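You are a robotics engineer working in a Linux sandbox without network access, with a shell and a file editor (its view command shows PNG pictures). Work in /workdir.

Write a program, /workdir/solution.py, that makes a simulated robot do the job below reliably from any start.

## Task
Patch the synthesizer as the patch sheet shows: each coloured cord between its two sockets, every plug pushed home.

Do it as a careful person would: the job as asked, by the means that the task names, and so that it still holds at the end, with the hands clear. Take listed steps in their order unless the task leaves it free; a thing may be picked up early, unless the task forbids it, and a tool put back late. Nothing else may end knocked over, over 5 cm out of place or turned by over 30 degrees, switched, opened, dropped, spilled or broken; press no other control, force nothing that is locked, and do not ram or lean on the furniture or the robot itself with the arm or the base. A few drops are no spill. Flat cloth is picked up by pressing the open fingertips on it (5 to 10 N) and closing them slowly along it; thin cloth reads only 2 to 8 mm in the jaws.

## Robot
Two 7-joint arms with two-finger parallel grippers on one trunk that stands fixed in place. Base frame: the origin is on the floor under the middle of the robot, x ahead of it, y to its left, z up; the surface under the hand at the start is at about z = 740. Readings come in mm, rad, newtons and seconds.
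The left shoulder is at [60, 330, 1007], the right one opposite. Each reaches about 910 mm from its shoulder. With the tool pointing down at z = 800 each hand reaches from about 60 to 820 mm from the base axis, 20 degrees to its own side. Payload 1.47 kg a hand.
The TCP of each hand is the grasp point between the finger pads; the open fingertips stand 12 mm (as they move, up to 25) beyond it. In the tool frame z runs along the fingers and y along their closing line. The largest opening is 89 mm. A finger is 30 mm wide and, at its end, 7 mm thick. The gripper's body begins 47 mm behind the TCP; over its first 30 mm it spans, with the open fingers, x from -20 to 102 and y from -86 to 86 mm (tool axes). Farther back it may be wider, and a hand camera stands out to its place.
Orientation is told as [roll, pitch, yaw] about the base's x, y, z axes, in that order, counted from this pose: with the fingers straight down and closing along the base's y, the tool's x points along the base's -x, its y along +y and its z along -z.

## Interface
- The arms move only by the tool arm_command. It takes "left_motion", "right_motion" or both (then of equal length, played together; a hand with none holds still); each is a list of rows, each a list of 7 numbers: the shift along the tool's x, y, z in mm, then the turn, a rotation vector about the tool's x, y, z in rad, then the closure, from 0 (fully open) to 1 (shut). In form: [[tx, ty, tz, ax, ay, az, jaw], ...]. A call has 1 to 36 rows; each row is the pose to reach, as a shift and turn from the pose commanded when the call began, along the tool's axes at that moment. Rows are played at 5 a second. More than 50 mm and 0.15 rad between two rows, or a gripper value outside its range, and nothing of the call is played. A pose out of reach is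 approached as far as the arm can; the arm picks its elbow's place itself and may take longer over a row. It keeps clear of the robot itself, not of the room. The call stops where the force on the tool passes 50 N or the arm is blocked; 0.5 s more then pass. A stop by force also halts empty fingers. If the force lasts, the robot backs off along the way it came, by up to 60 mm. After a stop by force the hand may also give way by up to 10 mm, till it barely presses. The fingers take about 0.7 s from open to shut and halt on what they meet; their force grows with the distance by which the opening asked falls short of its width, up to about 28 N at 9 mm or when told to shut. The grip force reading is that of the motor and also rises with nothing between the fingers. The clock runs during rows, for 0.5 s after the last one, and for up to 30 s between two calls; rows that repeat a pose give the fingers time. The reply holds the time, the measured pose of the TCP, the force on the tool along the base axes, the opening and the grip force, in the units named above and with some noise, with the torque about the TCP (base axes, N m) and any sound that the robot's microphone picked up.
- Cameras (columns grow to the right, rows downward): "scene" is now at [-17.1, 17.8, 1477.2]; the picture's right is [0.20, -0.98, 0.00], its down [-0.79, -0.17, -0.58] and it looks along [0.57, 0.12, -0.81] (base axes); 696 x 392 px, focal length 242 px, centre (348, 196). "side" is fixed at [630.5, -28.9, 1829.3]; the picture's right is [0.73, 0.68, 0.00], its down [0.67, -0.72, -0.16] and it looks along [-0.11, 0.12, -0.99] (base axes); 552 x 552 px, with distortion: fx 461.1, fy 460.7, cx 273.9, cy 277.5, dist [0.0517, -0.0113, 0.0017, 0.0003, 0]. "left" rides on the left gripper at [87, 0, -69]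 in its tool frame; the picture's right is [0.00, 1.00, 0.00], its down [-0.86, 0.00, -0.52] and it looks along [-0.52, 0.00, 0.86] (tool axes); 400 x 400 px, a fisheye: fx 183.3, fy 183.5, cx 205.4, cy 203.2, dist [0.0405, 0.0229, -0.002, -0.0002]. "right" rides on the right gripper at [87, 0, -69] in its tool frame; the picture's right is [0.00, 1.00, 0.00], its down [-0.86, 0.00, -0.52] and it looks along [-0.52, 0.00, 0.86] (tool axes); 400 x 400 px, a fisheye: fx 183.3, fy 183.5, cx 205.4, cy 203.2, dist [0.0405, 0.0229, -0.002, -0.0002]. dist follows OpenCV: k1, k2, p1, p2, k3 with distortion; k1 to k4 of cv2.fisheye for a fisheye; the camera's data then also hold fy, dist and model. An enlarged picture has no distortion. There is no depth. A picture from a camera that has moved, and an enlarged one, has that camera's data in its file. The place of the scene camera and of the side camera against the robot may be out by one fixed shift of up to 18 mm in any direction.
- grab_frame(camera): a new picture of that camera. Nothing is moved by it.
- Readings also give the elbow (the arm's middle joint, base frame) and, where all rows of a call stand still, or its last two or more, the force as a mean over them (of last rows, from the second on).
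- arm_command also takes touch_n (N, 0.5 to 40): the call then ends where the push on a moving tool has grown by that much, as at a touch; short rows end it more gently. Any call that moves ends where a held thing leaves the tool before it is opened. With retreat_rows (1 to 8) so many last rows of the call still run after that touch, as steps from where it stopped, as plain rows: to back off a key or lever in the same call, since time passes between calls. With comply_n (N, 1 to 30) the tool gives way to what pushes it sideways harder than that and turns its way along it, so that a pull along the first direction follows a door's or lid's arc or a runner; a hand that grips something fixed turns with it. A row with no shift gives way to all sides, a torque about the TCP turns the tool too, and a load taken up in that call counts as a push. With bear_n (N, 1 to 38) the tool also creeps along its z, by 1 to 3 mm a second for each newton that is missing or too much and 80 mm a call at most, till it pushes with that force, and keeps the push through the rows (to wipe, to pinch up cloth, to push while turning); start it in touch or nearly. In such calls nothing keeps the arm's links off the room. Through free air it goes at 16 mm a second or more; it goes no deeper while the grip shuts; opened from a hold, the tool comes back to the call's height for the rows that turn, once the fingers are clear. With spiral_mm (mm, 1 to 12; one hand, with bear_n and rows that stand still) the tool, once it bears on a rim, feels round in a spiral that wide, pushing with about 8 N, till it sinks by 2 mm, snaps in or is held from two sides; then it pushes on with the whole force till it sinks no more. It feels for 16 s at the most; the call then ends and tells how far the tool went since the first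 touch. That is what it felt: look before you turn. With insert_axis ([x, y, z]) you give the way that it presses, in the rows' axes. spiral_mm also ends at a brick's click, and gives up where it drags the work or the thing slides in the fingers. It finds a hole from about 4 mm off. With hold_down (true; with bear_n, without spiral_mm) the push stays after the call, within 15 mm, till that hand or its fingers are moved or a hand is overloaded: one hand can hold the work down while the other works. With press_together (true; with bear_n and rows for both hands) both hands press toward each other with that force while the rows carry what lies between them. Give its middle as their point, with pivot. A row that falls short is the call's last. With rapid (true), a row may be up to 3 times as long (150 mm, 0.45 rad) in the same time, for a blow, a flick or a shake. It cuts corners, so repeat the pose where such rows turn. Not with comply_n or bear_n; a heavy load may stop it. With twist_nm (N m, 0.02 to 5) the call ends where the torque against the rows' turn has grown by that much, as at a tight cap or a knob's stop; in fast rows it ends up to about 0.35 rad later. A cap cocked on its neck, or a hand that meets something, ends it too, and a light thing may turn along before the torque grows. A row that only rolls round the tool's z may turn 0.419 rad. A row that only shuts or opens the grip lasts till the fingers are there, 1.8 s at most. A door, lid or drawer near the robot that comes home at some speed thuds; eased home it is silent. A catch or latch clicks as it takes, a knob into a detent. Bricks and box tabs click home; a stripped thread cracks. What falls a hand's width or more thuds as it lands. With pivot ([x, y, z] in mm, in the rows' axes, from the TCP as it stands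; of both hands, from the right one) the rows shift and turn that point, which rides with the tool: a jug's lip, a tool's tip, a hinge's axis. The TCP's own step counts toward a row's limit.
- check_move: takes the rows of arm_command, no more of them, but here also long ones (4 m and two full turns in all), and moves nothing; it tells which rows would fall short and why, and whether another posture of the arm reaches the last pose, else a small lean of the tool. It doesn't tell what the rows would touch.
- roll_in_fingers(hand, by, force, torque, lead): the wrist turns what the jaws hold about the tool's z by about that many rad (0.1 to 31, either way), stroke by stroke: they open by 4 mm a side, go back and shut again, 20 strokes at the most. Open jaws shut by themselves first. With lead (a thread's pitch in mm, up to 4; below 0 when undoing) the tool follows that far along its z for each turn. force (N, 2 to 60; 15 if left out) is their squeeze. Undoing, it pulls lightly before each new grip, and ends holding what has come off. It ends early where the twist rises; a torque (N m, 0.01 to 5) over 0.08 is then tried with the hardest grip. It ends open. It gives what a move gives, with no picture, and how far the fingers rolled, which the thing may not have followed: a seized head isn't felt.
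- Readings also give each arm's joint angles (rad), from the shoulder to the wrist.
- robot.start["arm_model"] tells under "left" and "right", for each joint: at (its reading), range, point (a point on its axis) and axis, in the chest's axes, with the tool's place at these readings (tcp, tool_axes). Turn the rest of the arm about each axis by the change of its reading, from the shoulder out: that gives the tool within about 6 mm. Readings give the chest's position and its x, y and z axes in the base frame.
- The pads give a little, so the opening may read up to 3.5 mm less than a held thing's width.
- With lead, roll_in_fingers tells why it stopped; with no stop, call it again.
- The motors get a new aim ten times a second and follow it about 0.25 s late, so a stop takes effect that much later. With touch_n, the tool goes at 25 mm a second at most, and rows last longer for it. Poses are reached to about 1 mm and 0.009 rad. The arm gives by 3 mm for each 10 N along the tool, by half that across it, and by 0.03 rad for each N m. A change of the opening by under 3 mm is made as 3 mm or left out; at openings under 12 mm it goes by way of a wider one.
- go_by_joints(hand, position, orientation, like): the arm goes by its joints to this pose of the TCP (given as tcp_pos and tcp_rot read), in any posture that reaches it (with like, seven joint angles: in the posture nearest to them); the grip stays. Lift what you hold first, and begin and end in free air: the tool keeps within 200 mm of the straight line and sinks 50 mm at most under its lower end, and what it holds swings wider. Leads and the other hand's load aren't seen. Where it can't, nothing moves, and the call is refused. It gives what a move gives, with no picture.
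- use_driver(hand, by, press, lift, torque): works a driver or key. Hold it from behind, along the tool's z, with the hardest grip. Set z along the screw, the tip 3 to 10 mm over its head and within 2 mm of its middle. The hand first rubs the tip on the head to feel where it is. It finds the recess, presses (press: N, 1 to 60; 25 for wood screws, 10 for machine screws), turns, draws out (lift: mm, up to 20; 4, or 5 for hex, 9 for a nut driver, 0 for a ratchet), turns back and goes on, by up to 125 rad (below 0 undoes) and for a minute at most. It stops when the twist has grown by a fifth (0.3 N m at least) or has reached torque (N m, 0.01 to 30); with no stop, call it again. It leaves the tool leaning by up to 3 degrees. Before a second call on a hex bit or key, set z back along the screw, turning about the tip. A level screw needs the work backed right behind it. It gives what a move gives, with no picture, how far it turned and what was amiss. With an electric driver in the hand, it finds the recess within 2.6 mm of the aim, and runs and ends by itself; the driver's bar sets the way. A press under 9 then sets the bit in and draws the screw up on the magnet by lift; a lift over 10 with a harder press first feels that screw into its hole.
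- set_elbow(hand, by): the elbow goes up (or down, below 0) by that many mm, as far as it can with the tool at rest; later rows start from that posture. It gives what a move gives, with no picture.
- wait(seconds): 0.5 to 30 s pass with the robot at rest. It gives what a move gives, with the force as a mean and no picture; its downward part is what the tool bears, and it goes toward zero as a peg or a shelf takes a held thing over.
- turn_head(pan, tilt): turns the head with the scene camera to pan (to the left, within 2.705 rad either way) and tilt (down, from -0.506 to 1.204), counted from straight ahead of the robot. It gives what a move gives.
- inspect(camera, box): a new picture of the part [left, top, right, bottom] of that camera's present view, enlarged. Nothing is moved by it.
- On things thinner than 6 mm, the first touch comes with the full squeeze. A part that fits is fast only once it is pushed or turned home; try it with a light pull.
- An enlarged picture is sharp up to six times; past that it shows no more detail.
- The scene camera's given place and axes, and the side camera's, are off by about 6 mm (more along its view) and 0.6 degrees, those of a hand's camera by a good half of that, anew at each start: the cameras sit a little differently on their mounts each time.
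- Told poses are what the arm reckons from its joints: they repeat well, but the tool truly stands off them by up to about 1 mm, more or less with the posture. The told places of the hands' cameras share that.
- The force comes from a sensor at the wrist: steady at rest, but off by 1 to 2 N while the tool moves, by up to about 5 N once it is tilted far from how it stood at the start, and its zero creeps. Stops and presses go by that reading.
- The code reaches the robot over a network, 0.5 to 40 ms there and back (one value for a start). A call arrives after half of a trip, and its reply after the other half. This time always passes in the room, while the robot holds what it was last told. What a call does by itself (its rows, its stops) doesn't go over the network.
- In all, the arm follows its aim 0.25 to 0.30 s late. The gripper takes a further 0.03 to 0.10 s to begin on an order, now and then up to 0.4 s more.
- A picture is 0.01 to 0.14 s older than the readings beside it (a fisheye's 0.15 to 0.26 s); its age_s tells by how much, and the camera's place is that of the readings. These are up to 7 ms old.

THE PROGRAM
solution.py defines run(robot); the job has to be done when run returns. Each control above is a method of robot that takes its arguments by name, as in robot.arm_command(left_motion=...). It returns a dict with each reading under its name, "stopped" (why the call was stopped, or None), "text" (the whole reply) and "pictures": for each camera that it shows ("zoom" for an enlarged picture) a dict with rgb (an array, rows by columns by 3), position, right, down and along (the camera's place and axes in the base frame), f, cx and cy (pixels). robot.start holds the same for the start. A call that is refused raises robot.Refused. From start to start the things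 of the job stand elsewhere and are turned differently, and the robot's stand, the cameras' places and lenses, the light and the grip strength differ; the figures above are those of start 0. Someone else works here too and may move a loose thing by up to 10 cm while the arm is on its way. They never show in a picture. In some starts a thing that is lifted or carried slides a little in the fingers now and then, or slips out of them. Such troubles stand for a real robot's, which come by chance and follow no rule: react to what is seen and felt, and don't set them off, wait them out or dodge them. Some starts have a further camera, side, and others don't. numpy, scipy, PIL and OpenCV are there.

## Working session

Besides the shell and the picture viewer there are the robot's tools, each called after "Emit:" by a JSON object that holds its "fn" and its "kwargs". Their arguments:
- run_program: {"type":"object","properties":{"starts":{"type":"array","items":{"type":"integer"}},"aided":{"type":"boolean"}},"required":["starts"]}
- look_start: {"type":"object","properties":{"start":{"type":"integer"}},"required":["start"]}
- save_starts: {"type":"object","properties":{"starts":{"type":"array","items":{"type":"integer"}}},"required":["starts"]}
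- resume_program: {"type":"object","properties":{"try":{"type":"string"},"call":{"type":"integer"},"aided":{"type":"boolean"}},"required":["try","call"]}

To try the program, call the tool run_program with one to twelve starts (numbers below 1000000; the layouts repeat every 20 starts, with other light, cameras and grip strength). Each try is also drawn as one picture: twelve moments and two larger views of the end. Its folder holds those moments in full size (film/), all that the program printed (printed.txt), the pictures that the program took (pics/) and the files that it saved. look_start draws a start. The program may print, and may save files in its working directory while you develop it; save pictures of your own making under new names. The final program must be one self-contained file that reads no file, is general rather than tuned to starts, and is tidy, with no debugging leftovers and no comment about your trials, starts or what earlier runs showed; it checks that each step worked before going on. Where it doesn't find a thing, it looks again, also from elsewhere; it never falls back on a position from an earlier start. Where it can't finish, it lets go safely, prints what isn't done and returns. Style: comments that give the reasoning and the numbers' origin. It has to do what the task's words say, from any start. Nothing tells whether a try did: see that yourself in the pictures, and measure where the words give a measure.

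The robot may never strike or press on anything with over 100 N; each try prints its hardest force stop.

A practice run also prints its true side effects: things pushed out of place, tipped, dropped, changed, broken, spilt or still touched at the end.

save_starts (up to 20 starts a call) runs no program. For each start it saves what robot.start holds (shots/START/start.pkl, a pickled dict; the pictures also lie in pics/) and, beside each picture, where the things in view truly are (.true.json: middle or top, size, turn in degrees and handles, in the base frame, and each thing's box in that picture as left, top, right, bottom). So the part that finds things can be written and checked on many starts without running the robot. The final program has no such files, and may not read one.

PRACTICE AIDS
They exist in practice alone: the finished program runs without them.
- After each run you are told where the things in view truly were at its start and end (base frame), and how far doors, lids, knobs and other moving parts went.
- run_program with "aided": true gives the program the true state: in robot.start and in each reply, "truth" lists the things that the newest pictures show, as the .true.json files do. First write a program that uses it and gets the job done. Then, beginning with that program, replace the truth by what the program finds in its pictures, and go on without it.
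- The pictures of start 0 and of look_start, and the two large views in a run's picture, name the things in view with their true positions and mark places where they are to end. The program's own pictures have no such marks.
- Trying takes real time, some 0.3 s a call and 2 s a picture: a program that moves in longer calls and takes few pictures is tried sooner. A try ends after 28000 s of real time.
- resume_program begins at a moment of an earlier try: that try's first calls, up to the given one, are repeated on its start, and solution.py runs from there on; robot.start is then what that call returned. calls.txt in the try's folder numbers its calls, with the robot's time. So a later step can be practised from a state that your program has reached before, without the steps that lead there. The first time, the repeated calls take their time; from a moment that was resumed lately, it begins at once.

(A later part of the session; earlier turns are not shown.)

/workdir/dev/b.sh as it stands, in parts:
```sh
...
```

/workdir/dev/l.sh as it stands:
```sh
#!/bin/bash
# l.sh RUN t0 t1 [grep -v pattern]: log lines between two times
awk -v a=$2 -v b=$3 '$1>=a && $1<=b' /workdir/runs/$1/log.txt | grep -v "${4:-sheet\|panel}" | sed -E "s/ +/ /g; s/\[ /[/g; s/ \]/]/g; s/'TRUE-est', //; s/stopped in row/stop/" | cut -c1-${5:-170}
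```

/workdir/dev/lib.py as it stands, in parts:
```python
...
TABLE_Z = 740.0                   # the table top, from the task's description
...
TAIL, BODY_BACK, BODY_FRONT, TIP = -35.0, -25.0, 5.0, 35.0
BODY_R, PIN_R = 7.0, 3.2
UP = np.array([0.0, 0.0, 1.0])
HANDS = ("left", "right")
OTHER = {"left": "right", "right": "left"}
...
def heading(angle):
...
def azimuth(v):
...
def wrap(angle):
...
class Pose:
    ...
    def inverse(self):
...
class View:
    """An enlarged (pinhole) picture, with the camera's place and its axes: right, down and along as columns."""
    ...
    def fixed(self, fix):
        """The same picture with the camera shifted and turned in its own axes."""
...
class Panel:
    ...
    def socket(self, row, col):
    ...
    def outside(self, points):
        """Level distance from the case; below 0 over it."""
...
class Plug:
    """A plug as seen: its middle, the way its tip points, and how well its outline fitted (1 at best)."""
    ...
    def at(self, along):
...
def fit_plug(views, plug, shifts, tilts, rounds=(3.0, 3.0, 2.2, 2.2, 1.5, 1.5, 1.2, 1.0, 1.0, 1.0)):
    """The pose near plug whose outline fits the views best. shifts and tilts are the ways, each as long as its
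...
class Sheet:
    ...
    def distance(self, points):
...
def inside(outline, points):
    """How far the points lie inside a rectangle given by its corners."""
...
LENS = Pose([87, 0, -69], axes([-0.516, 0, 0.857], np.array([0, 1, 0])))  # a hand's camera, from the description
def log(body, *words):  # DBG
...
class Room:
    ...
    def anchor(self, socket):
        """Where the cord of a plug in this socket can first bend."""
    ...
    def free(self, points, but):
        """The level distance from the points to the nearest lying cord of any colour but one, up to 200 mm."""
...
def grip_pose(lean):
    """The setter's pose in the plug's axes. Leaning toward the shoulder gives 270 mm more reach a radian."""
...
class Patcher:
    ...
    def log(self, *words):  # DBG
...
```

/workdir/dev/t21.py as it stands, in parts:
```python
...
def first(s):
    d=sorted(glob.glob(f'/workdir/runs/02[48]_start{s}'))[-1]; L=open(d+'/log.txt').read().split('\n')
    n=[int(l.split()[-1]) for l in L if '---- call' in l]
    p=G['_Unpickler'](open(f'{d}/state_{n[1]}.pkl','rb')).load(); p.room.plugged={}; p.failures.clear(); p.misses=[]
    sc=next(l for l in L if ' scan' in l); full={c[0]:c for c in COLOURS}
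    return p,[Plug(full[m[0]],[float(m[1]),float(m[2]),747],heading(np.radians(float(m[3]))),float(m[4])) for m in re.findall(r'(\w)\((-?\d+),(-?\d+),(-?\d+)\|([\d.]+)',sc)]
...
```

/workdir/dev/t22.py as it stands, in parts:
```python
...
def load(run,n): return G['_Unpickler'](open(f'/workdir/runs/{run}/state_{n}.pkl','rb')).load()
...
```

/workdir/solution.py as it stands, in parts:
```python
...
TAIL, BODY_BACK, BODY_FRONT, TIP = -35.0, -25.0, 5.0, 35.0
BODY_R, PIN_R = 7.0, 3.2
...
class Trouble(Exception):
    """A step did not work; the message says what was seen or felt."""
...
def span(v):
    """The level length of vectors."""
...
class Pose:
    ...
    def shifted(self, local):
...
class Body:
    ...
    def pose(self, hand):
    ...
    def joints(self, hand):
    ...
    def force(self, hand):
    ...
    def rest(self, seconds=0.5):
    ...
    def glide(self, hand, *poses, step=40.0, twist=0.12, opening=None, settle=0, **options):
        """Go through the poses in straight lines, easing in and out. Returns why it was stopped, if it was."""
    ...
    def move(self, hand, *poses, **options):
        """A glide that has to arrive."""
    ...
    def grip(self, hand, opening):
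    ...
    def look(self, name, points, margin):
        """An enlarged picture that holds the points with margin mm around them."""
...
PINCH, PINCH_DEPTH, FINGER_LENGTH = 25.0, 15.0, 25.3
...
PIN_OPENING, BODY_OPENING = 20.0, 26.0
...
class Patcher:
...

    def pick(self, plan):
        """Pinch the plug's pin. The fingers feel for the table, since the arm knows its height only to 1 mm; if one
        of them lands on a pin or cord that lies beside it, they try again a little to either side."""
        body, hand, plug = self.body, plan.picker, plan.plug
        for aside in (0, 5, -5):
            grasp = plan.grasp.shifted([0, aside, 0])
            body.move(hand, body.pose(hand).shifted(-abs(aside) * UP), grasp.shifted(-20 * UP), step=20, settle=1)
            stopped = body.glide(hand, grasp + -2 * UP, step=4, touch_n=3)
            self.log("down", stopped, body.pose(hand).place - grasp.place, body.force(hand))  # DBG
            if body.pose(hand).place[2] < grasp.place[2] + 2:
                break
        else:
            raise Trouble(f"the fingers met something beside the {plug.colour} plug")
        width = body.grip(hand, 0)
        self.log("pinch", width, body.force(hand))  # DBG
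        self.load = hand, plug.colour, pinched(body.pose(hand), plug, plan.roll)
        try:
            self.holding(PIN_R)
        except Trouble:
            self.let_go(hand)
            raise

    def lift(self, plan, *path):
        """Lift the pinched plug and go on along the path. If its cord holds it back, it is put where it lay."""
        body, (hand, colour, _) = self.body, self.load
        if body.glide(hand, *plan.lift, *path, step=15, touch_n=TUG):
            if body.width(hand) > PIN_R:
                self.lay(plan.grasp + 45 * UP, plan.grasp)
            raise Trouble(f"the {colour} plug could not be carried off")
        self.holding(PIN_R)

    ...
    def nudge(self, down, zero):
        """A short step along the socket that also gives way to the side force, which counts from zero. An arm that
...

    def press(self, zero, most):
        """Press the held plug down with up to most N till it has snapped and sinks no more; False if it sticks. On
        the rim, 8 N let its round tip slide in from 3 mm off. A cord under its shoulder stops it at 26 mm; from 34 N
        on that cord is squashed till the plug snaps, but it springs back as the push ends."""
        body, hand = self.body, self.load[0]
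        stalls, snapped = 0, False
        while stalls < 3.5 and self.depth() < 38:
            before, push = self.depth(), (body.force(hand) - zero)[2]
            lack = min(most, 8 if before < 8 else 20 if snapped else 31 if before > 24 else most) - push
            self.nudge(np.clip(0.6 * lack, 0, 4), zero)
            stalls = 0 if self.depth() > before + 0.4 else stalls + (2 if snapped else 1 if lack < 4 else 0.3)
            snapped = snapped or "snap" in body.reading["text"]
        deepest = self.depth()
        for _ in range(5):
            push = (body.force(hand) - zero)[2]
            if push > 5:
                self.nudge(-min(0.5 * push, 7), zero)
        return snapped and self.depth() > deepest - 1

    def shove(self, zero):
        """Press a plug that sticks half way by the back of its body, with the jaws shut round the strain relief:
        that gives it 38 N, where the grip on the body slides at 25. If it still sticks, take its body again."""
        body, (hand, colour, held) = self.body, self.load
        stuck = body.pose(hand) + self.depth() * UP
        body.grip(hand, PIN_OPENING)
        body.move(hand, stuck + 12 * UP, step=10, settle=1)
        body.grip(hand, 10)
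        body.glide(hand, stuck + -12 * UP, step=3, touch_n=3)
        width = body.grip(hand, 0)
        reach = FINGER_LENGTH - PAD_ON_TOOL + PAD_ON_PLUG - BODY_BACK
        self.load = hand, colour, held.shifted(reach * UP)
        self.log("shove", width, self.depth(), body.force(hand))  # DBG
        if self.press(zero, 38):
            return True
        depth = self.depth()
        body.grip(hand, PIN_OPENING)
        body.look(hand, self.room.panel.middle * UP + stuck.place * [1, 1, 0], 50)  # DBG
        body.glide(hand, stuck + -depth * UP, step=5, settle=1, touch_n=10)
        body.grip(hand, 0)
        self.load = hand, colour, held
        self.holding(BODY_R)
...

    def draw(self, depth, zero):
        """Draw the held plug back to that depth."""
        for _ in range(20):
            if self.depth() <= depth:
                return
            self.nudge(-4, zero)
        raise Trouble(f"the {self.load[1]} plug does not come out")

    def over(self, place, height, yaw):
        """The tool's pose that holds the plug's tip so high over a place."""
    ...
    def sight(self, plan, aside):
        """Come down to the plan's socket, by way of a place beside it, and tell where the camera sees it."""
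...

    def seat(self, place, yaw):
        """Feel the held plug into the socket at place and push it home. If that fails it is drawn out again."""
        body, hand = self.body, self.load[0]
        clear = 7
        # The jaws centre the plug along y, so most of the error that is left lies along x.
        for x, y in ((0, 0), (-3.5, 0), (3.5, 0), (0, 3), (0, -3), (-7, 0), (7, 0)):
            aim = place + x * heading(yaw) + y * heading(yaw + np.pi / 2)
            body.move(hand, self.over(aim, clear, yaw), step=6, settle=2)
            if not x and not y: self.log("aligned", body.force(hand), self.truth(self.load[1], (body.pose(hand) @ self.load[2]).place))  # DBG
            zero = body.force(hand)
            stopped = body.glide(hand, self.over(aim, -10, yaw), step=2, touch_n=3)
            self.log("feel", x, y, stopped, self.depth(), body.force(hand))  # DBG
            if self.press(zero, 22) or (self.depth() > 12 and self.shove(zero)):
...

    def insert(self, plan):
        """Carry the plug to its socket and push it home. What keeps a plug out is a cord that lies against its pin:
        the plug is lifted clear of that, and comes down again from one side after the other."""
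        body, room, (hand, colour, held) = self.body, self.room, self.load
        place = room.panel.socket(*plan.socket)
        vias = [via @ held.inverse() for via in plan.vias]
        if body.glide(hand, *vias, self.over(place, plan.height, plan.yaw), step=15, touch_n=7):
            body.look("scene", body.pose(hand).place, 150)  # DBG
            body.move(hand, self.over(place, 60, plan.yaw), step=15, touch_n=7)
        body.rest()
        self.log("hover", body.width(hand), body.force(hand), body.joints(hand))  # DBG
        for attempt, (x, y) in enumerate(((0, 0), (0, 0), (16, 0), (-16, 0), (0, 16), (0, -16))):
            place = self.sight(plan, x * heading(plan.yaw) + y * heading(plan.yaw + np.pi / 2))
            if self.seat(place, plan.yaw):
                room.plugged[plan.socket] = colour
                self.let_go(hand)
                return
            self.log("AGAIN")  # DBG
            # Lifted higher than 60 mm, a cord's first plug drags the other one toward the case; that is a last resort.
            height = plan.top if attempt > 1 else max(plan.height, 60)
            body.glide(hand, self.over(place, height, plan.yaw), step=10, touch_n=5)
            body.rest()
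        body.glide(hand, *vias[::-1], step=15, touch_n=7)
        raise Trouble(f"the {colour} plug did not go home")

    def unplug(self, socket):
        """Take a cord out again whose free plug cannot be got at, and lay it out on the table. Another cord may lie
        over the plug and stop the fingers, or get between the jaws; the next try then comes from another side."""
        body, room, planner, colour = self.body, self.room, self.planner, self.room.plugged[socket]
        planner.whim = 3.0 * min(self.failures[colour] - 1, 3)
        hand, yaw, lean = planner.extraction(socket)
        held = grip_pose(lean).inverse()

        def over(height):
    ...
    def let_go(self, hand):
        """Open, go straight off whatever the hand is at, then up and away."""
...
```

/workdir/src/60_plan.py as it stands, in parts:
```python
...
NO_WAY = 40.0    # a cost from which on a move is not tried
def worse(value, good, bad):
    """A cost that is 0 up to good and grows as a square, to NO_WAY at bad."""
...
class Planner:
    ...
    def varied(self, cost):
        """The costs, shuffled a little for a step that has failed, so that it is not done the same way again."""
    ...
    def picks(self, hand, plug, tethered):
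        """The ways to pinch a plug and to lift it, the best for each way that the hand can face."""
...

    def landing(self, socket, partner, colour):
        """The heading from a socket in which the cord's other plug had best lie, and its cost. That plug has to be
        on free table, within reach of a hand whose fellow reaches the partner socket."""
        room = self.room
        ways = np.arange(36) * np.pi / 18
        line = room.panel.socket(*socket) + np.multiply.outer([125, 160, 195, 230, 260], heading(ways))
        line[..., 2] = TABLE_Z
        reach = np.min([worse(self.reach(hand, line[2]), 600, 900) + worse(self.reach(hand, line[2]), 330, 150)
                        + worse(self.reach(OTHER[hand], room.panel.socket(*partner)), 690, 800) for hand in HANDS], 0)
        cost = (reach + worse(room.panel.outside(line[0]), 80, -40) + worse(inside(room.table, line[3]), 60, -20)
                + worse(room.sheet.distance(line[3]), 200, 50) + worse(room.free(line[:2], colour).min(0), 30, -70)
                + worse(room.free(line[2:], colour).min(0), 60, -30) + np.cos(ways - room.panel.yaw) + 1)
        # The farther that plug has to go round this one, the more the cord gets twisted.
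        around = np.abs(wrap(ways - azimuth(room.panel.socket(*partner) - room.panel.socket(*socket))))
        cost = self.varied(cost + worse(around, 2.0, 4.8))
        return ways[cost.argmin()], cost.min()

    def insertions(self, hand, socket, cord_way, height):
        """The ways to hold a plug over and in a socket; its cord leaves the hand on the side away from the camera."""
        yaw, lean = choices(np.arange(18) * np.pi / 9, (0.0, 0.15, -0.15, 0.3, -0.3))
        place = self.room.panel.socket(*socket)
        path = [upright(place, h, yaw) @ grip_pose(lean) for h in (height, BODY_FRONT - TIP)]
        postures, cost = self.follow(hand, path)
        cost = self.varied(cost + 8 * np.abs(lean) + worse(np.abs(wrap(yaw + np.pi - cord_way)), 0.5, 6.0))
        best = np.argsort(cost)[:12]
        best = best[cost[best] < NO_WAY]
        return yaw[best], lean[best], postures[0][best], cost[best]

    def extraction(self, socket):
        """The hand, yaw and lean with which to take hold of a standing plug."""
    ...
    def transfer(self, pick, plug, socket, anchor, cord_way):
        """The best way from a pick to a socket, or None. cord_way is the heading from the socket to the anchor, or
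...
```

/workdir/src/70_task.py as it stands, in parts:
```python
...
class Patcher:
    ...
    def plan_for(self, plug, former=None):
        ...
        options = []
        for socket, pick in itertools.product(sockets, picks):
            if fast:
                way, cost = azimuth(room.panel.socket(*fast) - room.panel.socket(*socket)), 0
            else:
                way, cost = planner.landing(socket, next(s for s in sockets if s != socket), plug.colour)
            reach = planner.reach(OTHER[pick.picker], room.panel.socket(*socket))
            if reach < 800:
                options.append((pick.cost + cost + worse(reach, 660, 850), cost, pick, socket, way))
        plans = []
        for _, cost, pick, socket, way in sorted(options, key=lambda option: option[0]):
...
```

View /workdir/dev/a.png

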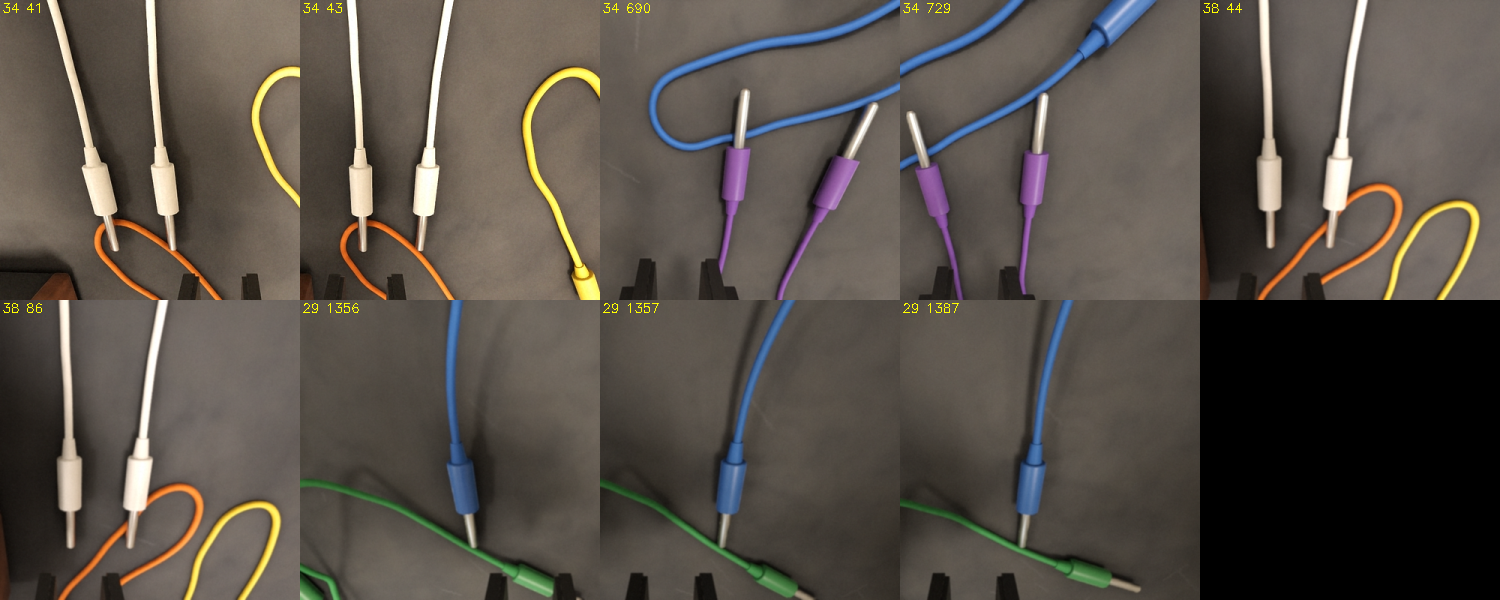

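```bash
cd /workdir; cat src/30_plugs.py; dev/l.sh 030_start29 1643 1656 xx 200; mkdir -p dev/src_030; cp src/*.py dev/src_030/
```

```text
# ---------------------------------------------------------------------------------------------------- plugs

# Hue in degrees after white balance, and how far it may stray: about half the way to the next colour.
HUES = {"red": (3, 14), "orange": (30, 13), "yellow": (56, 16), "green": (132, 40), "blue": (215, 28),
        "purple": (271, 28)}
COLOURS = ("white", *HUES)


def balanced(view):
    """The picture without its colour cast: table, panel and sheet are grey, and fill most of it."""
    pixels = view.rgb[::4, ::4].reshape(-1, 3)
    top = pixels.max(1)
    grey = pixels[(pixels.min(1) > 0.68 * top) & (top > 40) & (top < 245)]
    cast = np.median(grey / grey.mean(1, keepdims=True), axis=0) if len(grey) > 100 else np.ones(3)
    rgb = (view.rgb / cast).astype(np.float32)
    return np.where(view.rgb > 250, rgb.max(2, keepdims=True), rgb)  # a channel that is cut off stays the top one


def colour_map(view, colour):
    """How much each pixel shows a cord of that colour, from 0 to 1."""
    if colour not in view.maps:
        hue, saturation, value = cv2.split(cv2.cvtColor(balanced(view), cv2.COLOR_RGB2HSV))
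        if colour == "white":  # twice as bright as the table, which is the picture's middle grey
            middle = value[(value > 35) & (value < 170)]
            table = np.median(middle) if middle.size else 100.0
            share = np.clip((value / table - 1.3) / 0.5, 0, 1) * np.clip((0.3 - saturation) / 0.1, 0, 1)
        else:  # cords have a saturation of 0.45 to 0.75
            stray = np.abs((hue - HUES[colour][0] + 180) % 360 - 180) / HUES[colour][1]
            share = np.clip((saturation * value / (value + 25) - 0.14) / 0.2, 0, 1) * np.clip(3.5 - 3 * stray, 0, 1)
        view.maps[colour] = share.astype(np.float32)
    return view.maps[colour]


class Plug:
    """A plug as seen: its middle, the way its tip points, and how well its outline fitted (1 at best)."""

    def __init__(self, colour, middle, axis, score=0.0):
        self.colour, self.middle, self.axis, self.score = colour, np.asarray(middle, float), unit(axis), score

    def at(self, along):
        return self.middle + np.multiply.outer(along, self.axis)


def outline_score(view, share, colour, middles, directions, slack):
    """For many poses at once: the colour slack mm inside the body's outline minus that slack mm outside it."""
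    sight = unit(middles - view.place)
    cosine = np.sum(sight * directions, 1, keepdims=True)
    side = unit(np.cross(directions, sight) + 1e-9)
    bulge = np.cross(side, directions) * -np.sign(cosine)  # where the front rim sticks out farthest in the picture
    lengthwise = slack / np.sqrt(np.maximum(1 - cosine ** 2, 0.2))
    inside, outside = [], []
    for along, sign in itertools.product(np.linspace(BODY_BACK + 3, BODY_FRONT - 3, 5), (1, -1)):
        inside.append(along * directions + sign * (BODY_R - slack) * side)
        outside.append(along * directions + sign * (BODY_R + slack) * side)
    # The strain relief hides the middle of the back rim; on the front one a bright pin would pass for white.
    front = (0.75, 0.85) if colour == "white" else (0.2, 0.5, 0.8)
    for end, way, places in ((BODY_FRONT, 1, front), (BODY_BACK, -1, (0.8,))):
        for aside, sign in itertools.product(places, (1, -1)):
            rim = end * directions + BODY_R * (sign * aside * side + way * np.sqrt(1 - aside ** 2) * bulge)
            inside.append(rim - way * lengthwise * directions)
            outside.append(rim + way * lengthwise * directions)
    step = view.sample(share, middles + np.array(inside)) - view.sample(share, middles + np.array(outside))
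    return step.mean(0)


def fit_plug(views, plug, shifts, tilts, rounds=(3.0, 3.0, 2.2, 2.2, 1.5, 1.5, 1.2, 1.0, 1.0, 1.0)):
    """The pose near plug whose outline fits the views best. shifts and tilts are the ways, each as long as its
    uncertainty, in which its middle and its axis are free. A cloud of poses is narrowed down round by round."""
    free = len(shifts) + len(tilts)
    random = np.random.default_rng(0)
    mean, spread = np.zeros(free), np.eye(free)
    body = plug.at((BODY_BACK + BODY_FRONT) / 2)

    def poses(cloud):
        directions = unit(plug.axis + cloud[:, len(shifts):] @ np.array(tilts))
        return body + cloud[:, :len(shifts)] @ np.array(shifts) - (BODY_BACK + BODY_FRONT) / 2 * directions, directions

    def scores(cloud, slack, soft):
        return np.mean([outline_score(v, blur(colour_map(v, plug.colour), soft / v.pixel_size(body)), plug.colour,
                                      *poses(cloud), slack) for v in views], 0)

    for slack in rounds:
        cloud = random.multivariate_normal(mean, spread, 300 * free)
        best = cloud[np.argsort(scores(cloud, slack, 0.7 * slack))[-15 * free:]]
        mean, spread = best.mean(0), 2 * np.cov(best.T) + 1e-6 * np.eye(free)
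    middle, axis = poses(mean[None])
    return Plug(plug.colour, middle[0], axis[0], float(scores(mean[None], 1.8, 0.3)[0]))


def cord_side(view, plug):
    """From -1 to 1: how surely the cord leaves the plug at the end that is taken for its back. The strain relief has
    the cord's colour and the pin has not; a pin may mirror something white, but nothing goes on from it."""
    along, aside = np.mgrid[-70:71, -40:41]
    side = unit(np.cross(plug.axis, plug.middle - view.place))
    share = view.sample(colour_map(view, plug.colour),
                        plug.at(along + (BODY_BACK + BODY_FRONT) / 2) + aside[..., None] * side)
    parts = ndimage.label((share > 0.4) & ((np.abs(along) > 17) | (np.abs(aside) > 10)))[0]

    def cord_at(out):
        stub = (np.abs(out - 21) < 4) & (np.abs(aside) < 3)
        joined = np.isin(parts, parts[stub & (parts > 0)]) & ((out > 50) | (np.abs(aside) > 6))
        return (share[stub].mean() + min(joined.sum() / 80, 1)) / 2

    return float(cord_at(-along) - cord_at(along))


def plugs_in(view, colour, grid, allowed):
    """The plugs that lie level at the allowed points of a 1 mm grid, the clearest first."""
    share = colour_map(view, colour)
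    # A cord alone fills half of a 12 mm disc, a plug all of it; what also fills a wide ring is something bigger.
    thick, around = (cv2.filter2D(view.sample(share, grid), -1, annulus(*radii)) for radii in ((-1, 6), (10, 16)))
    thick *= allowed & (around < 0.55)
    soft = blur(share, 1.5 / view.pixel_size(grid[0, 0]))
    found = []
    while thick.max() > 0.72 and len(found) < 12:
        peak = grid[np.unravel_index(thick.argmax(), thick.shape)]
        near = np.linalg.norm(grid - peak, axis=2)
        spots = grid[(near < 14) & (thick > thick.max() - 0.12)][::3]
        ways = np.array([heading(a) for a in np.arange(36) * np.pi / 18])
        directions = np.tile(ways, (len(spots), 1))
        middles = np.repeat(spots, len(ways), 0) - (BODY_BACK + BODY_FRONT) / 2 * directions
        best = outline_score(view, soft, colour, middles, directions, 2.5).argmax()
        plug = Plug(colour, middles[best], directions[best])
        if cord_side(view, plug) < 0:
            plug = Plug(colour, plug.at(BODY_BACK + BODY_FRONT), -plug.axis)
        plug = fit_plug([view], plug, 2 * np.eye(3)[:2], [0.1 * np.cross(UP, plug.axis)], (2.2, 1.5, 1.5, 1.2, 1.2))
        thick[(near < 6) | (distance_to_segment(grid, *plug.at([BODY_BACK - 5, BODY_FRONT])) < 10)] = 0
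        found.append(plug)
    return sorted((p for p in found if p.score > 0.5 and cord_side(view, p) > 0.15), key=lambda p: -p.score)


def vacant(view, colour, socket):
    """Whether a socket has lost its plug. Crossing cords hide 0.7 of a plug at the most. A white plug cannot be told
    from the panel, but it hides the socket's ring."""
    if colour == "white":
        return ring_centre(view, socket) is not None
    side = unit(np.cross(UP, socket - view.place))
    body = socket + np.outer(np.arange(4, 26, 3), UP)[:, None] + np.outer([-4, 0, 4], side)
    return view.sample(colour_map(view, colour), body).mean() < 0.15


1643.9 nudge 4.0 27.9 [-2.5 0.3 5.6]
1645.1 note left [-2.2 0.9 11.3] []
1645.1 nudge 4.0 27.48 [-1.9 0.3 11.1]
1646.2 note left [-4.9 2.6 16.7] []
1646.2 nudge 4.0 27.48 [-4.6 2. 16.5]
1647.4 note left [-3.1 2.5 19.5] []
1647.4 nudge 4.0 27.46 [-2.8 1.9 19.3]
1648.4 note left [-0.1 -0.5 0.6] ['heard: snap']
1648.4 stop left None [620.1 -9.4 844.3] [0.58 -0.87 0.5] [-0.1 -0.5 0.6] row 3 (left hand): the force on the tool passed its limit at 50 N (th
1648.4 nudge 4.0 30.94 [0.2 -1.1 0.4]
1649.5 note left [-4.6 1.7 6.7] []
1649.5 nudge 4.0 30.96 [-4.3 1.1 6.5]
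1650.7 note left [-3.8 2.5 10.8] []
1650.7 nudge 4.0 30.93 [-3.5 1.9 10.6]
1652.0 nudge -5.3 30.91 [1.9 -1.6 2.5]
1652.0 in 30.91 [1.6 -1. 2.7] None
```

```bash
cd /workdir; cat src/10_view.py; cat runs/030_start26/pics/1003_zoom.json 2>/dev/null | head -c 700; sed -n 1,3p runs/030_start26/calls.txt | cut -c1-300; cat dev/ins.py | head -30
```

```text
# ---------------------------------------------------------------------------------------------------- pictures

class View:
    """An enlarged (pinhole) picture, with the camera's place and its axes: right, down and along as columns."""

    def __init__(self, picture, place, camera_axes):
        self.picture, self.place, self.axes = picture, place, camera_axes
        self.rgb = np.asarray(picture["rgb"], np.float32)
        self.f = float(picture["f"])
        self.centre = np.array([picture["cx"], picture["cy"]], float)
        self.maps = {}

    def fixed(self, fix):
        """The same picture with the camera shifted and turned in its own axes."""
        other = copy.copy(self)
        other.place, other.axes = self.place + self.axes @ fix[:3], self.axes @ turn(fix[3:])
        return other

    def project(self, points):
        local = (np.asarray(points, float) - self.place) @ self.axes
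        return self.centre + self.f * local[..., :2] / np.maximum(local[..., 2:], 1e-3)

    def ray(self, pixels):
        flat = (np.asarray(pixels, float) - self.centre) / self.f
        return unit(np.concatenate([flat, np.ones_like(flat[..., :1])], -1) @ self.axes.T)

    def on_plane(self, pixels, point, normal=UP):
        rays = self.ray(pixels)
        return self.place + rays * (np.dot(point - self.place, normal) / (rays @ normal))[..., None]

    def pixel_size(self, point):
        return float(np.dot(point - self.place, self.axes[:, 2])) / self.f

    def sees(self, points, margin=0):
        uv = self.project(points)
        return ((uv >= margin) & (uv <= np.array(self.rgb.shape[1::-1]) - 1 - margin)).all(-1)

    def sample(self, image, points):
        """Values of a map of this picture's size where the points (rows by columns by 3) show; 0 outside it."""
        uv = np.clip(self.project(points), -9, 9999).astype(np.float32)
        return cv2.remap(image, uv[..., 0], uv[..., 1], cv2.INTER_LINEAR)

    def grey(self):
        return self.rgb.mean(2)


def level_grid(middle, half_x, half_y, step=1.0, yaw=0.0):
    """Points of a level patch; its rows run along the heading yaw and its columns to the left of that."""
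    x, y = np.meshgrid(np.arange(-half_x, half_x + step / 2, step), np.arange(-half_y, half_y + step / 2, step),
                       indexing="ij")
    return middle + x[..., None] * heading(yaw) + y[..., None] * heading(yaw + np.pi / 2)


def corners(middle, half_x, half_y):
    return middle + np.column_stack(choices((-half_x, half_x), (-half_y, half_y), (0,)))


def blur(image, sigma):
    return cv2.GaussianBlur(image, (0, 0), sigma)


def annulus(inner, outer):
    """A kernel that takes the mean between two radii."""
    n = int(np.ceil(outer))
    r = np.hypot(*np.mgrid[-n:n + 1, -n:n + 1])
    kernel = np.clip(outer + 0.5 - r, 0, 1) * np.clip(r - inner + 0.5, 0, 1)
    return (kernel / kernel.sum()).astype(np.float32)


{"position": [707.3, -198.5, 950.1], "right": [0.6483, -0.7613, -0.0019], "down": [-0.7013, -0.5982, 0.3875], "along": [-0.2962, -0.25, -0.9219], "f": 1045.6, "cx": 199.4, "cy": 58.6, "age_s": 0.218}1 3.2 s go_by_joints
2 6.3 s go_by_joints
3 7.5 s turn_head
#!/usr/bin/env python3
"""ins.py size KEY RUN...: the last picture before each log line with KEY, marked with the outcome. env BAD=1, GOOD=1, SKIP, MAX, AFTER=1 (first picture after)"""
import sys, glob, os, cv2, numpy as np, re
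W=int(sys.argv[1]); key=sys.argv[2]; ims=[]; E=os.environ.get
for run in sys.argv[3:]:
    calls=[l.split() for l in open(f'/workdir/runs/{run}/calls.txt')]
    times=[float(c[1]) for c in calls if c[3]=='inspect']
    fs=sorted(glob.glob(f'/workdir/runs/{run}/pics/*zoom.png'),key=lambda f:int(os.path.basename(f).split('_')[0]))
    times=np.array(times[len(times)-len(fs):])
    L=open(f'/workdir/runs/{run}/log.txt').read().split('\n')
    for i,l in enumerate(L):
        w=l.split()
        if len(w)>1 and w[1]=='PLAN': name=w[2][0]+''.join(re.findall(r'\d',w[3]+w[4]))
        if len(w)>1 and w[1]==key:
            t=float(w[0]); rest=[]
            for m in L[i+1:]:
                if 'PLAN' in m: break
                rest.append(m)
            ok='snap' in ' '.join(rest)
            if E('BAD') and ok or E('GOOD') and not ok: continue
            im=cv2.imread(fs[np.flatnonzero(times<=t+0.25)[-1]+int(E('AFTER',0))]); im=cv2.resize(im,(W,W),interpolation=cv2.INTER_AREA)
            cv2.putText(im,'%s %s %d'%(run.split('start')[1],name,t),(2,12),0,0.42,(0,255,0) if ok else (0,0,255),1); ims.append(im)
print(len(ims)); ims=ims[int(E('SKIP',0)):][:int(E('MAX',99))]
n=1500//W; ims+=[np.zeros_like(ims[0])]*(-len(ims)%n)
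cv2.imwrite('/workdir/dev/a.png',np.vstack([np.hstack(ims[i:i+n]) for i in range(0,len(ims),n)]))
```

```bash
cd /workdir/dev; cat > t23.py <<'E'
"""in-hand fit on the 14 mm hover pictures"""
import sys,glob,os,json,re,cv2,numpy as np
from t22 import *
for run in sys.argv[1:]:
    d=f'/workdir/runs/{run}'
    calls=[l.split() for l in open(d+'/calls.txt')]
    times=[float(c[1]) for c in calls if c[3]=='inspect']
    fs=sorted(glob.glob(d+'/pics/*zoom.png'),key=lambda f:int(os.path.basename(f).split('_')[0]))
    times=np.array(times[len(times)-len(fs):]); out=[]
    p=None
    for l in open(d+'/log.txt'):
        w=l.split()
        if len(w)<2: continue
        if '---- call' in l and p is None and int(w[-1])>0: p=load(run,int(w[-1]))
        if w[1]=='PLAN': colour=w[2]; hand=OTHER[w[-3]]
        if w[1]=='plan' and 'tw' in w: lean=float(w[-5])
        if w[1]=='ring':
            f=fs[np.flatnonzero(times<=float(w[0])+0.25)[-1]]; j=json.load(open(f[:-3]+'json')); j['rgb']=cv2.imread(f)[...,::-1]
            v=View(j,LENS.place,LENS.axes).fixed(p.body.fix[hand])
            held=grip_pose(lean).inverse(); pl=Plug(colour,held.place,held.z)
            s=fit_plug([v],pl,[2*held.x,2*held.z,0.7*held.y],[0.1*held.x])
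            tip=(s.at(TIP)-pl.at(TIP))@held.axes
            out.append('%s%.0f %.2f(%.0f,%.0f|%.0f)'%(colour[0],float(w[0]),s.score,tip[0],tip[2],np.degrees(s.axis@held.x)))
    print(run[-2:],' '.join(out),flush=True)
E
python3 t23.py 030_start{26,35,36,38}
```

```text
26 w114 0.17(-27,9|-33) w202 0.19(-13,8|-24) o348 0.95(1,-1|1) o459 0.89(0,-7|-6) r558 0.83(1,-4|-2) r643 0.96(-1,1|-2) p756 0.59(-4,13|8) p835 0.77(-5,13|4) b952 0.95(-12,14|1) b1044 0.84(-4,10|6) g1169 0.73(-20,12|-10) y1484 0.55(-28,-2|-25) y1580 0.85(-17,10|-9) g1715 0.82(-14,11|-2) g1902 0.74(-4,9|5) g2151 0.61(-15,14|-16) g2201 0.74(-24,-7|-47) g2257 0.68(-25,-16|-49) g2317 0.71(-24,-11|-48) g2365 0.72(-24,-11|-47) g2425 0.77(-21,-13|-45) g2623 0.86(5,10|16) g2736 0.55(-28,16|-11) g2829 0.41(-24,3|-19) g3121 0.94(-7,10|6)
35 w112 0.50(-14,-24|-54) w198 0.01(46,-46|8) o328 0.85(-8,2|-12) o422 0.85(-3,-2|-7) r537 0.88(-9,3|-11) r628 0.99(-13,4|-15) p734 0.86(-16,15|-7) p842 0.68(-17,16|-7) b949 0.98(-25,14|-16) b1062 0.95(-18,14|-10) g1185 0.85(-16,14|-5) g1260 0.80(-21,9|-19) y1384 0.45(-13,13|-9) y1448 0.64(-6,2|-9) y1537 0.99(-13,8|-12)
36 w132 0.42(-7,-18|-46) w224 0.03(31,-13|38) o336 0.93(-15,7|-15) o428 0.73(-0,-7|-5) r546 0.87(-2,-1|-6) r652 0.77(-5,-2|-9) p758 0.81(-13,14|-5) p860 0.67(-27,10|-21) b988 0.52(-12,14|-3) b1058 0.96(3,13|10) b1134 0.97(2,15|7) g1306 0.69(-14,16|-1) g1387 0.59(-5,15|1) b1485 0.75(-33,11|-25) y1686 0.89(-22,6|-23) y1780 0.95(-8,4|-9)
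38 o181 0.94(-15,5|-16) o258 0.78(-0,1|-2) r375 0.85(-2,-4|-6) r456 0.99(-8,4|-9) w579 -0.12(-24,-18|-56) w666 0.16(-19,-6|-48) p798 0.97(-18,14|-10) p898 0.91(-24,11|-18) b1003 0.86(-18,17|-5) b1090 0.92(-19,14|-10) g1210 0.69(-17,12|-11) g1313 0.58(-6,15|1) y1418 0.50(-23,22|-8) y1526 0.96(-11,9|-6)
```

```bash
cd /workdir; cat > dev/e1.py <<'E'
import re
def sub(path,a,b):
    s=open(path).read(); assert s.count(a)==1,(path,a[:50],s.count(a)); open(path,'w').write(s.replace(a,b))
def between(path,a,b,new):
    s=open(path).read(); i=s.index(a); j=s.index(b,i); open(path,'w').write(s[:i]+new+s[j:])
P='/workdir/src/60_plan.py'; T='/workdir/src/70_task.py'
E
cat > /tmp/x.py <<'E'
exec(open('/workdir/dev/e1.py').read())
between(P,'    def landing(','    def insertions(','''    def landing(self, socket, partner, colour):
        """The heading from a socket in which the cord's other plug had best lie, and its cost. That plug has to be
        on free table, and a hand has to be able to pass it on from there to the partner socket."""
        room = self.room
        place, goal = room.panel.socket(*socket), room.panel.socket(*partner)
        ways = np.arange(36) * np.pi / 18
        line = place + np.multiply.outer([125, 160, 195, 230, 260], heading(ways))
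        line[..., 2] = TABLE_Z
        # The farther that plug has to go round this one, the more the cord gets twisted.
        cost = (worse(np.abs(wrap(ways - azimuth(goal - place))), 2.0, 4.8) + np.cos(ways - room.panel.yaw) + 1
                + worse(room.panel.outside(line[0]), 80, -40) + worse(inside(room.table, line[3]), 60, -20)
                + worse(room.sheet.distance(line[3]), 200, 50) + worse(room.free(line[:2], colour).min(0), 30, -70)
                + worse(room.free(line[2:], colour).min(0), 60, -30))
        options = []
        for hand in HANDS:
            reach = self.reach(hand, line[2])
            total = self.varied(cost + worse(reach, 600, 900) + worse(reach, 330, 150)
                                + worse(self.reach(OTHER[hand], goal), 690, 800))
            options.append((total.min(), hand, total.argmin()))
        best = ways[min(options)[2]], 2 * NO_WAY
        for total, hand, i in sorted(options):
            plug = Plug(colour, line[2, i] + BODY_R * UP, heading(ways[i]))
            for pick in self.picks(hand, plug, True) if total < best[1] else ():
                plan = total < best[1] and self.transfer(pick, plug, partner, room.anchor(socket), azimuth(place - goal))
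                sequel = max(plan.cost - 10, 0) if plan else NO_WAY  # an easy hand-over costs up to 10
                best = min(best, (ways[i], total + sequel), key=lambda option: option[1])
        return best

''')
sub(T,'''        for socket, pick in itertools.product(sockets, picks):
            if fast:
                way, cost = azimuth(room.panel.socket(*fast) - room.panel.socket(*socket)), 0
            else:
                way, cost = planner.landing(socket, next(s for s in sockets if s != socket), plug.colour)
            reach = planner.reach(OTHER[pick.picker], room.panel.socket(*socket))
            if reach < 800:
                options.append((pick.cost + cost + worse(reach, 660, 850), cost, pick, socket, way))
''','''        for socket in sockets if picks else ():
            if fast:
                way, cost = azimuth(room.panel.socket(*fast) - room.panel.socket(*socket)), 0
            else:
                way, cost = planner.landing(socket, next(s for s in sockets if s != socket), plug.colour)
            for pick in picks:
                reach = planner.reach(OTHER[pick.picker], room.panel.socket(*socket))
                if reach < 800:
                    options.append((pick.cost + cost + worse(reach, 660, 850), cost, pick, socket, way))
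''')
E
python3 /tmp/x.py; dev/b.sh d; cd dev; sed -i 's#runs/02\[48\]_start{s}#runs/0[23][048]_start{s}#' t21.py; (python3 t21.py 26 29 39 > /tmp/a.txt &  python3 t21.py 28 37 31 > /tmp/b.txt; wait); cat /tmp/a.txt /tmp/b.txt
```

```text
26 w00R:9(-30) L:7 | o14R:7(-10) L:7 | r11L:4(10) L:4 | p10L:3(10) R:4 | b22L:3(20) L:5 | g23L:2(10) L:5 | y21R:3(10) L:5 | 35s
29 w00R:17(-10) R:5 | o14R:7(-10) R:7 | r11L:3(0) L:6 | p13L:4(-10) L:3 | b22L:8(20) L:5 | g23L:3(10) L:5 | y21R:3(0) L:7 | 43s
39 w01R:15(10) L:5 | r11L:4(10) L:5 | olayR:15 o15L:18(-10) L:8 | p10L:5(20) L:12 | b22L:5(10) L:4 | g23L:5(0) L:5 | y21R:5(10) L:6 | 61s
28 w00R:6(-60) L:9 | o14R:5(0) R:6 | r11L:4(0) L:4 | p13L:3(0) L:2 | b22L:2(30) L:5 | g23L:3(20) L:6 | y21R:3(20) L:7 | 35s
37 w01R:12(-20) L:6 | o14R:4(-20) R:5 | r11L:5(-10) L:7 | p10L:5(-20) L:6 | b22L:2(10) L:6 | g23L:2(0) L:6 | y21R:10(-10) R:6 | 57s
31 w01R:11(-10) R:14 | o14R:3(-20) L:5 | r11L:7(-10) R:5 | p10L:6(-20) L:7 | b22L:2(10) L:6 | g23L:3(0) L:6 | y21R:5(-10) R:4 | 47s
```

```bash
cd /workdir; cat > /tmp/x.py <<'E'
exec(open('/workdir/dev/e1.py').read())
between(T,'    def pick(self','        width = body.grip(hand, 0)\n        self.log("pinch"','''    def pick(self, plan):
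        """Pinch the plug's pin. The fingers feel for the table, since the arm knows its height only to 1 mm. If one
        of them lands on a cord or pin, they try again a little to either side, and then rake it away past the tip."""
        body, hand, plug = self.body, plan.picker, plan.plug
        for aside in (5, -5, 0) if self.failures[plug.colour] > 2 else (0, 5, -5, 0):
            grasp = plan.grasp.shifted([0, aside, 0])
            body.move(hand, body.pose(hand).shifted(-abs(aside) * UP), grasp.shifted(-20 * UP), step=20, settle=1)
            stopped = body.glide(hand, grasp + -2 * UP, step=4, touch_n=3)
            self.log("down", stopped, body.pose(hand).place - grasp.place, body.force(hand))  # DBG
            if body.pose(hand).place[2] < grasp.place[2] + 2:
                break
        else:
            self.rake(hand, plug)
            raise Trouble(f"the fingers met something beside the {plug.colour} plug")
''')
sub(T,"for aside in (5, -5, 0) if self.failures[plug.colour] > 2 else (0, 5, -5, 0):","for aside in (0, 5, -5):")
sub(T,'''    def lift(self, plan''','''    def rake(self, hand, plug):
        """Drag what lies under the fingertips 40 mm on from a plug's tip, if that way is clear of the case."""
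        body, way = self.body, heading(azimuth(plug.axis))
        if self.room.panel.outside(plug.at(PINCH) + 40 * way) > 40:
            body.glide(hand, body.pose(hand) + -2 * UP, step=2)
            body.glide(hand, body.pose(hand) + 40 * way, step=5, touch_n=8)
            body.look(hand, plug.at([TAIL, TIP + 40]), 40)  # DBG

    def lift(self, plan''')
between(T,'    def press(self','    def draw(self','''    def press(self, zero, most):
        """Press the held plug down with up to most N till it has snapped and sinks no more; False if it sticks. On
        the rim, 8 N let its round tip slide in from 3 mm off. A cord under its shoulder stops it at 26 mm; from 29 N
        on that cord is squashed till the plug snaps, but it springs back afterward, so the push stays under that."""
        body, hand = self.body, self.load[0]
        stalls, snapped = 0, False
        while stalls < 3.5 and self.depth() < 38:
            before, push = self.depth(), (body.force(hand) - zero)[2]
            lack = min(most, 8 if before < 8 else 20 if snapped else 24 if before > 25 else most) - push
            self.nudge(np.clip(0.6 * lack, 0, 4), zero)
            stalls = 0 if self.depth() > before + 0.4 else stalls + (2 if snapped else 1 if lack < 4 else 0.3)
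            snapped = snapped or "snap" in body.reading["text"]
        deepest = self.depth()
        for _ in range(5):
            push = (body.force(hand) - zero)[2]
            if push > 5:
                self.nudge(-min(0.5 * push, 7), zero)
        return snapped and self.depth() > deepest - 1

    def shove(self, zero):
        """Press a plug that sticks half way by the back of its body, with the jaws shut round the strain relief:
        that gives it 38 N, where the grip on the body slides at 25. If it still sticks, take its body again."""
        body, (hand, colour, held) = self.body, self.load
        stuck, depth = body.pose(hand), self.depth()
        body.grip(hand, PIN_OPENING)
        body.move(hand, stuck + 27 * UP, step=10, settle=1)  # the fingertips end 7 mm behind the body
        body.grip(hand, 10)
        body.glide(hand, stuck + 12 * UP, step=3, touch_n=3)
        width = body.grip(hand, 0)
        self.load = hand, colour, body.pose(hand).inverse() @ stuck @ held
        self.log("shove", width, self.depth(), (body.pose(hand).place - stuck.place)[2], body.force(hand))  # DBG
        if width > PIN_R and self.press(zero, 38):
            return True
        sunk = self.depth() - depth
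        body.grip(hand, PIN_OPENING)
        body.look(hand, self.room.panel.middle * UP + stuck.place * [1, 1, 0], 50)  # DBG
        body.glide(hand, stuck + -sunk * UP, step=5, settle=1, touch_n=10)
        body.grip(hand, 0)
        self.load = hand, colour, body.pose(hand).inverse() @ (stuck + -sunk * UP) @ held
        self.log("regrip", body.width(hand), (body.pose(hand).place - stuck.place)[2] + sunk)  # DBG
        if width < PIN_R or abs(body.width(hand) - 2 * BODY_R) > 1.5:
            self.draw(-25, zero)
            raise Trouble(f"the {colour} plug does not sit straight in the jaws")
        return False

''')
sub(T,'''    def seat(self, place''','''    def brush(self, place, yaw):
        """Push cords away from a socket with the held plug's pin, in strokes from its middle outward; they stay bent
        the way they are pushed. 20 mm keep clear of the knobs and of the next plugs."""
        body, hand = self.body, self.load[0]
        middle = self.over(place, 2.5, yaw)
        body.glide(hand, middle, step=4, touch_n=3)
        for way in heading(yaw + np.arange(8) * 3 * np.pi / 4):
            stopped = body.glide(hand, middle + 20 * way, step=5, touch_n=2.5)
            self.log("brush", np.degrees(wrap(azimuth(way) - yaw)), stopped, span(body.pose(hand).place - middle.place))  # DBG
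            body.move(hand, middle, step=10)
        body.move(hand, self.over(place, 14, yaw), step=6, settle=2)  # DBG
        body.look(hand, [place, place + 50 * UP], 35)  # DBG

    def seat(self, place''')
between(T,'    def insert(self','    def unplug(self','''    def insert(self, plan):
        """Carry the plug to its socket and push it home. What keeps a plug out is a cord that gets under its
        shoulder. That is brushed away; should it have been hooked on the way, or lie on the wrong side of the pin,
        the plug is also lifted clear and comes down again from one side after the other."""
        body, room, (hand, colour, held) = self.body, self.room, self.load
        place = room.panel.socket(*plan.socket)
        vias = [via @ held.inverse() for via in plan.vias]
        if body.glide(hand, *vias, self.over(place, plan.height, plan.yaw), step=15, touch_n=7):
            body.look("scene", body.pose(hand).place, 150)  # DBG
            body.move(hand, self.over(place, 60, plan.yaw), step=15, touch_n=7)
        body.rest()
        self.log("hover", body.width(hand), body.force(hand), body.joints(hand))  # DBG
        for attempt, (x, y) in enumerate(((0, 0), (0, 0), (0, 0), (16, 0), (-16, 0), (0, 16), (0, -16))):
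            if attempt > 1:
                # Lifted over 60 mm, a cord's first plug drags the other one toward the case; that is a last resort.
                height = plan.top if attempt > 3 else max(plan.height, 60)
                body.glide(hand, self.over(place, height, plan.yaw), step=10, touch_n=5)
                body.rest()
            if attempt != 1:
                place = self.sight(plan, x * heading(plan.yaw) + y * heading(plan.yaw + np.pi / 2))
            if attempt:
                self.brush(place, plan.yaw)
            if self.seat(place, plan.yaw):
                room.plugged[plan.socket] = colour
                self.let_go(hand)
                return
            self.log("AGAIN")  # DBG
        body.glide(hand, self.over(place, max(plan.height, 60), plan.yaw), *vias[::-1], step=15, touch_n=7)
        raise Trouble(f"the {colour} plug did not go home")

''')
E
python3 /tmp/x.py; dev/b.sh d; python3 -c "import ast;ast.parse(open('solution.py').read())"
```

```text
(no output)
```

```bash
cd /workdir; dev/b.sh d 6; sed -i 's/^            if attempt:$/            if True:/' solution.py; grep -c "if True:" solution.py
```

```text
1
```

Emit:
{"fn": "run_program", "kwargs": {"starts": [34,38]}}

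```text
start 34: the program ran to its end; ended at 744 s after 384 calls; force stops 0; side effects: none; picture: runs/031_start34/film.png
truly, at the start (base frame, mm): white patch cord middle [841.0, -217.0, 743.0]; white patch plug middle [740.0, -189.0, 747.0], turned -94.0 degrees; white patch plug middle [737.0, -228.0, 747.0], turned -95.0 degrees; red patch cord middle [752.0, 314.0, 743.0]; red patch plug middle [649.0, 332.0, 747.0], turned -88.0 degrees; red patch plug middle [650.0, 292.0, 747.0], turned -89.0 degrees; yellow patch cord middle [747.0, -327.0, 743.0]; yellow patch plug middle [648.0, -359.0, 747.0], turned -61.0 degrees; yellow patch plug middle [668.0, -394.0, 747.0], turned -61.0 degrees; blue patch cord middle [692.0, 238.0, 743.0]; blue patch plug middle [587.0, 252.0, 747.0], turned -78.0 degrees; blue patch plug middle [595.0, 213.0, 747.0], turned -78.0 degrees; green patch cord middle [820.0, 486.0, 743.0]; green patch plug middle [716.0, 488.0, 747.0], turned -80.0 degrees; green patch plug middle [723.0, 449.0, 747.0], turned -80.0 degrees; orange patch cord middle [671.0, -214.0, 743.0]
truly, at the end (base frame, mm): white patch cord middle [599.0, 127.0, 851.0]; white patch plug middle [642.0, 81.0, 795.0], turned 14.0 degrees; white patch plug middle [648.0, 127.0, 795.0], turned 130.0 degrees; red patch cord middle [503.0, 74.0, 825.0]; red patch plug middle [379.0, 97.0, 747.0], turned 64.0 degrees; red patch plug middle [605.0, 86.0, 795.0], turned 46.0 degrees; yellow patch cord middle [747.0, -327.0, 743.0]; yellow patch plug middle [648.0, -359.0, 747.0], turned -61.0 degrees; yellow patch plug middle [668.0, -394.0, 747.0], turned -61.0 degrees; blue patch cord middle [692.0, 237.0, 743.0]; blue patch plug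 middle [586.0, 252.0, 747.0], turned -80.0 degrees; blue patch plug middle [595.0, 213.0, 747.0], turned -80.0 degrees; green patch cord middle [820.0, 486.0, 743.0]; green patch plug middle [716.0, 488.0, 747.0], turned -80.0 degrees; green patch plug middle [723.0, 449.0, 747.0], turned -80.0 degrees; orange patch cord middle [536.0, -70.0, 851.0]
Trying again: the fingers met something beside the white plug
Not patched: red, yellow, green, blue, purple

start 38: the program ran to its end; ended at 642 s after 331 calls; force stops 0; side effects: none; picture: runs/031_start38/film.png
truly, at the start (base frame, mm): white patch cord middle [725.0, -266.0, 743.0]; white patch plug middle [624.0, -240.0, 747.0], turned -93.0 degrees; white patch plug middle [622.0, -280.0, 747.0], turned -93.0 degrees; red patch cord middle [743.0, 265.0, 743.0]; red patch plug middle [640.0, 282.0, 747.0], turned -88.0 degrees; red patch plug middle [641.0, 242.0, 747.0], turned -88.0 degrees; yellow patch cord middle [551.0, -350.0, 743.0]; yellow patch plug middle [453.0, -314.0, 747.0], turned -100.0 degrees; yellow patch plug middle [447.0, -353.0, 747.0], turned -100.0 degrees; blue patch cord middle [635.0, 225.0, 743.0]; blue patch plug middle [535.0, 193.0, 747.0], turned -61.0 degrees; blue patch plug middle [555.0, 158.0, 747.0], turned -61.0 degrees; green patch cord middle [769.0, 443.0, 743.0]; green patch plug middle [664.0, 447.0, 747.0], turned -80.0 degrees; green patch plug middle [671.0, 407.0, 747.0], turned -80.0 degrees; orange patch cord middle [575.0, -277.0, 743.0]
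truly, at the end (base frame, mm): white patch cord middle [725.0, -266.0, 743.0]; white patch plug middle [624.0, -240.0, 747.0], turned -93.0 degrees; white patch plug middle [622.0, -280.0, 747.0], turned -93.0 degrees; red patch cord middle [615.0, 18.0, 875.0]; red patch plug middle [631.0, 22.0, 795.0], turned 29.0 degrees; red patch plug middle [664.0, -27.0, 795.0], turned 26.0 degrees; yellow patch cord middle [551.0, -350.0, 743.0]; yellow patch plug middle [453.0, -314.0, 747.0], turned -100.0 degrees; yellow patch plug middle [447.0, -353.0, 747.0], turned -100.0 degrees; blue patch cord middle [635.0, 225.0, 743.0]; blue patch plug middle [535.0, 192.0, 747.0], turned -60.0 degrees; blue patch plug middle [555.0, 158.0, 747.0], turned -61.0 degrees; green patch cord middle [769.0, 443.0, 743.0]; green patch plug middle [664.0, 447.0, 747.0], turned -80.0 degrees; green patch plug middle [671.0, 407.0, 747.0], turned -80.0 degrees; orange patch cord middle [636.0, -133.0, 826.0]
Trying again: the fingers met something beside the white plug
Trying again: the fingers met something beside the white plug
Not patched: white, yellow, green, blue, purple
```

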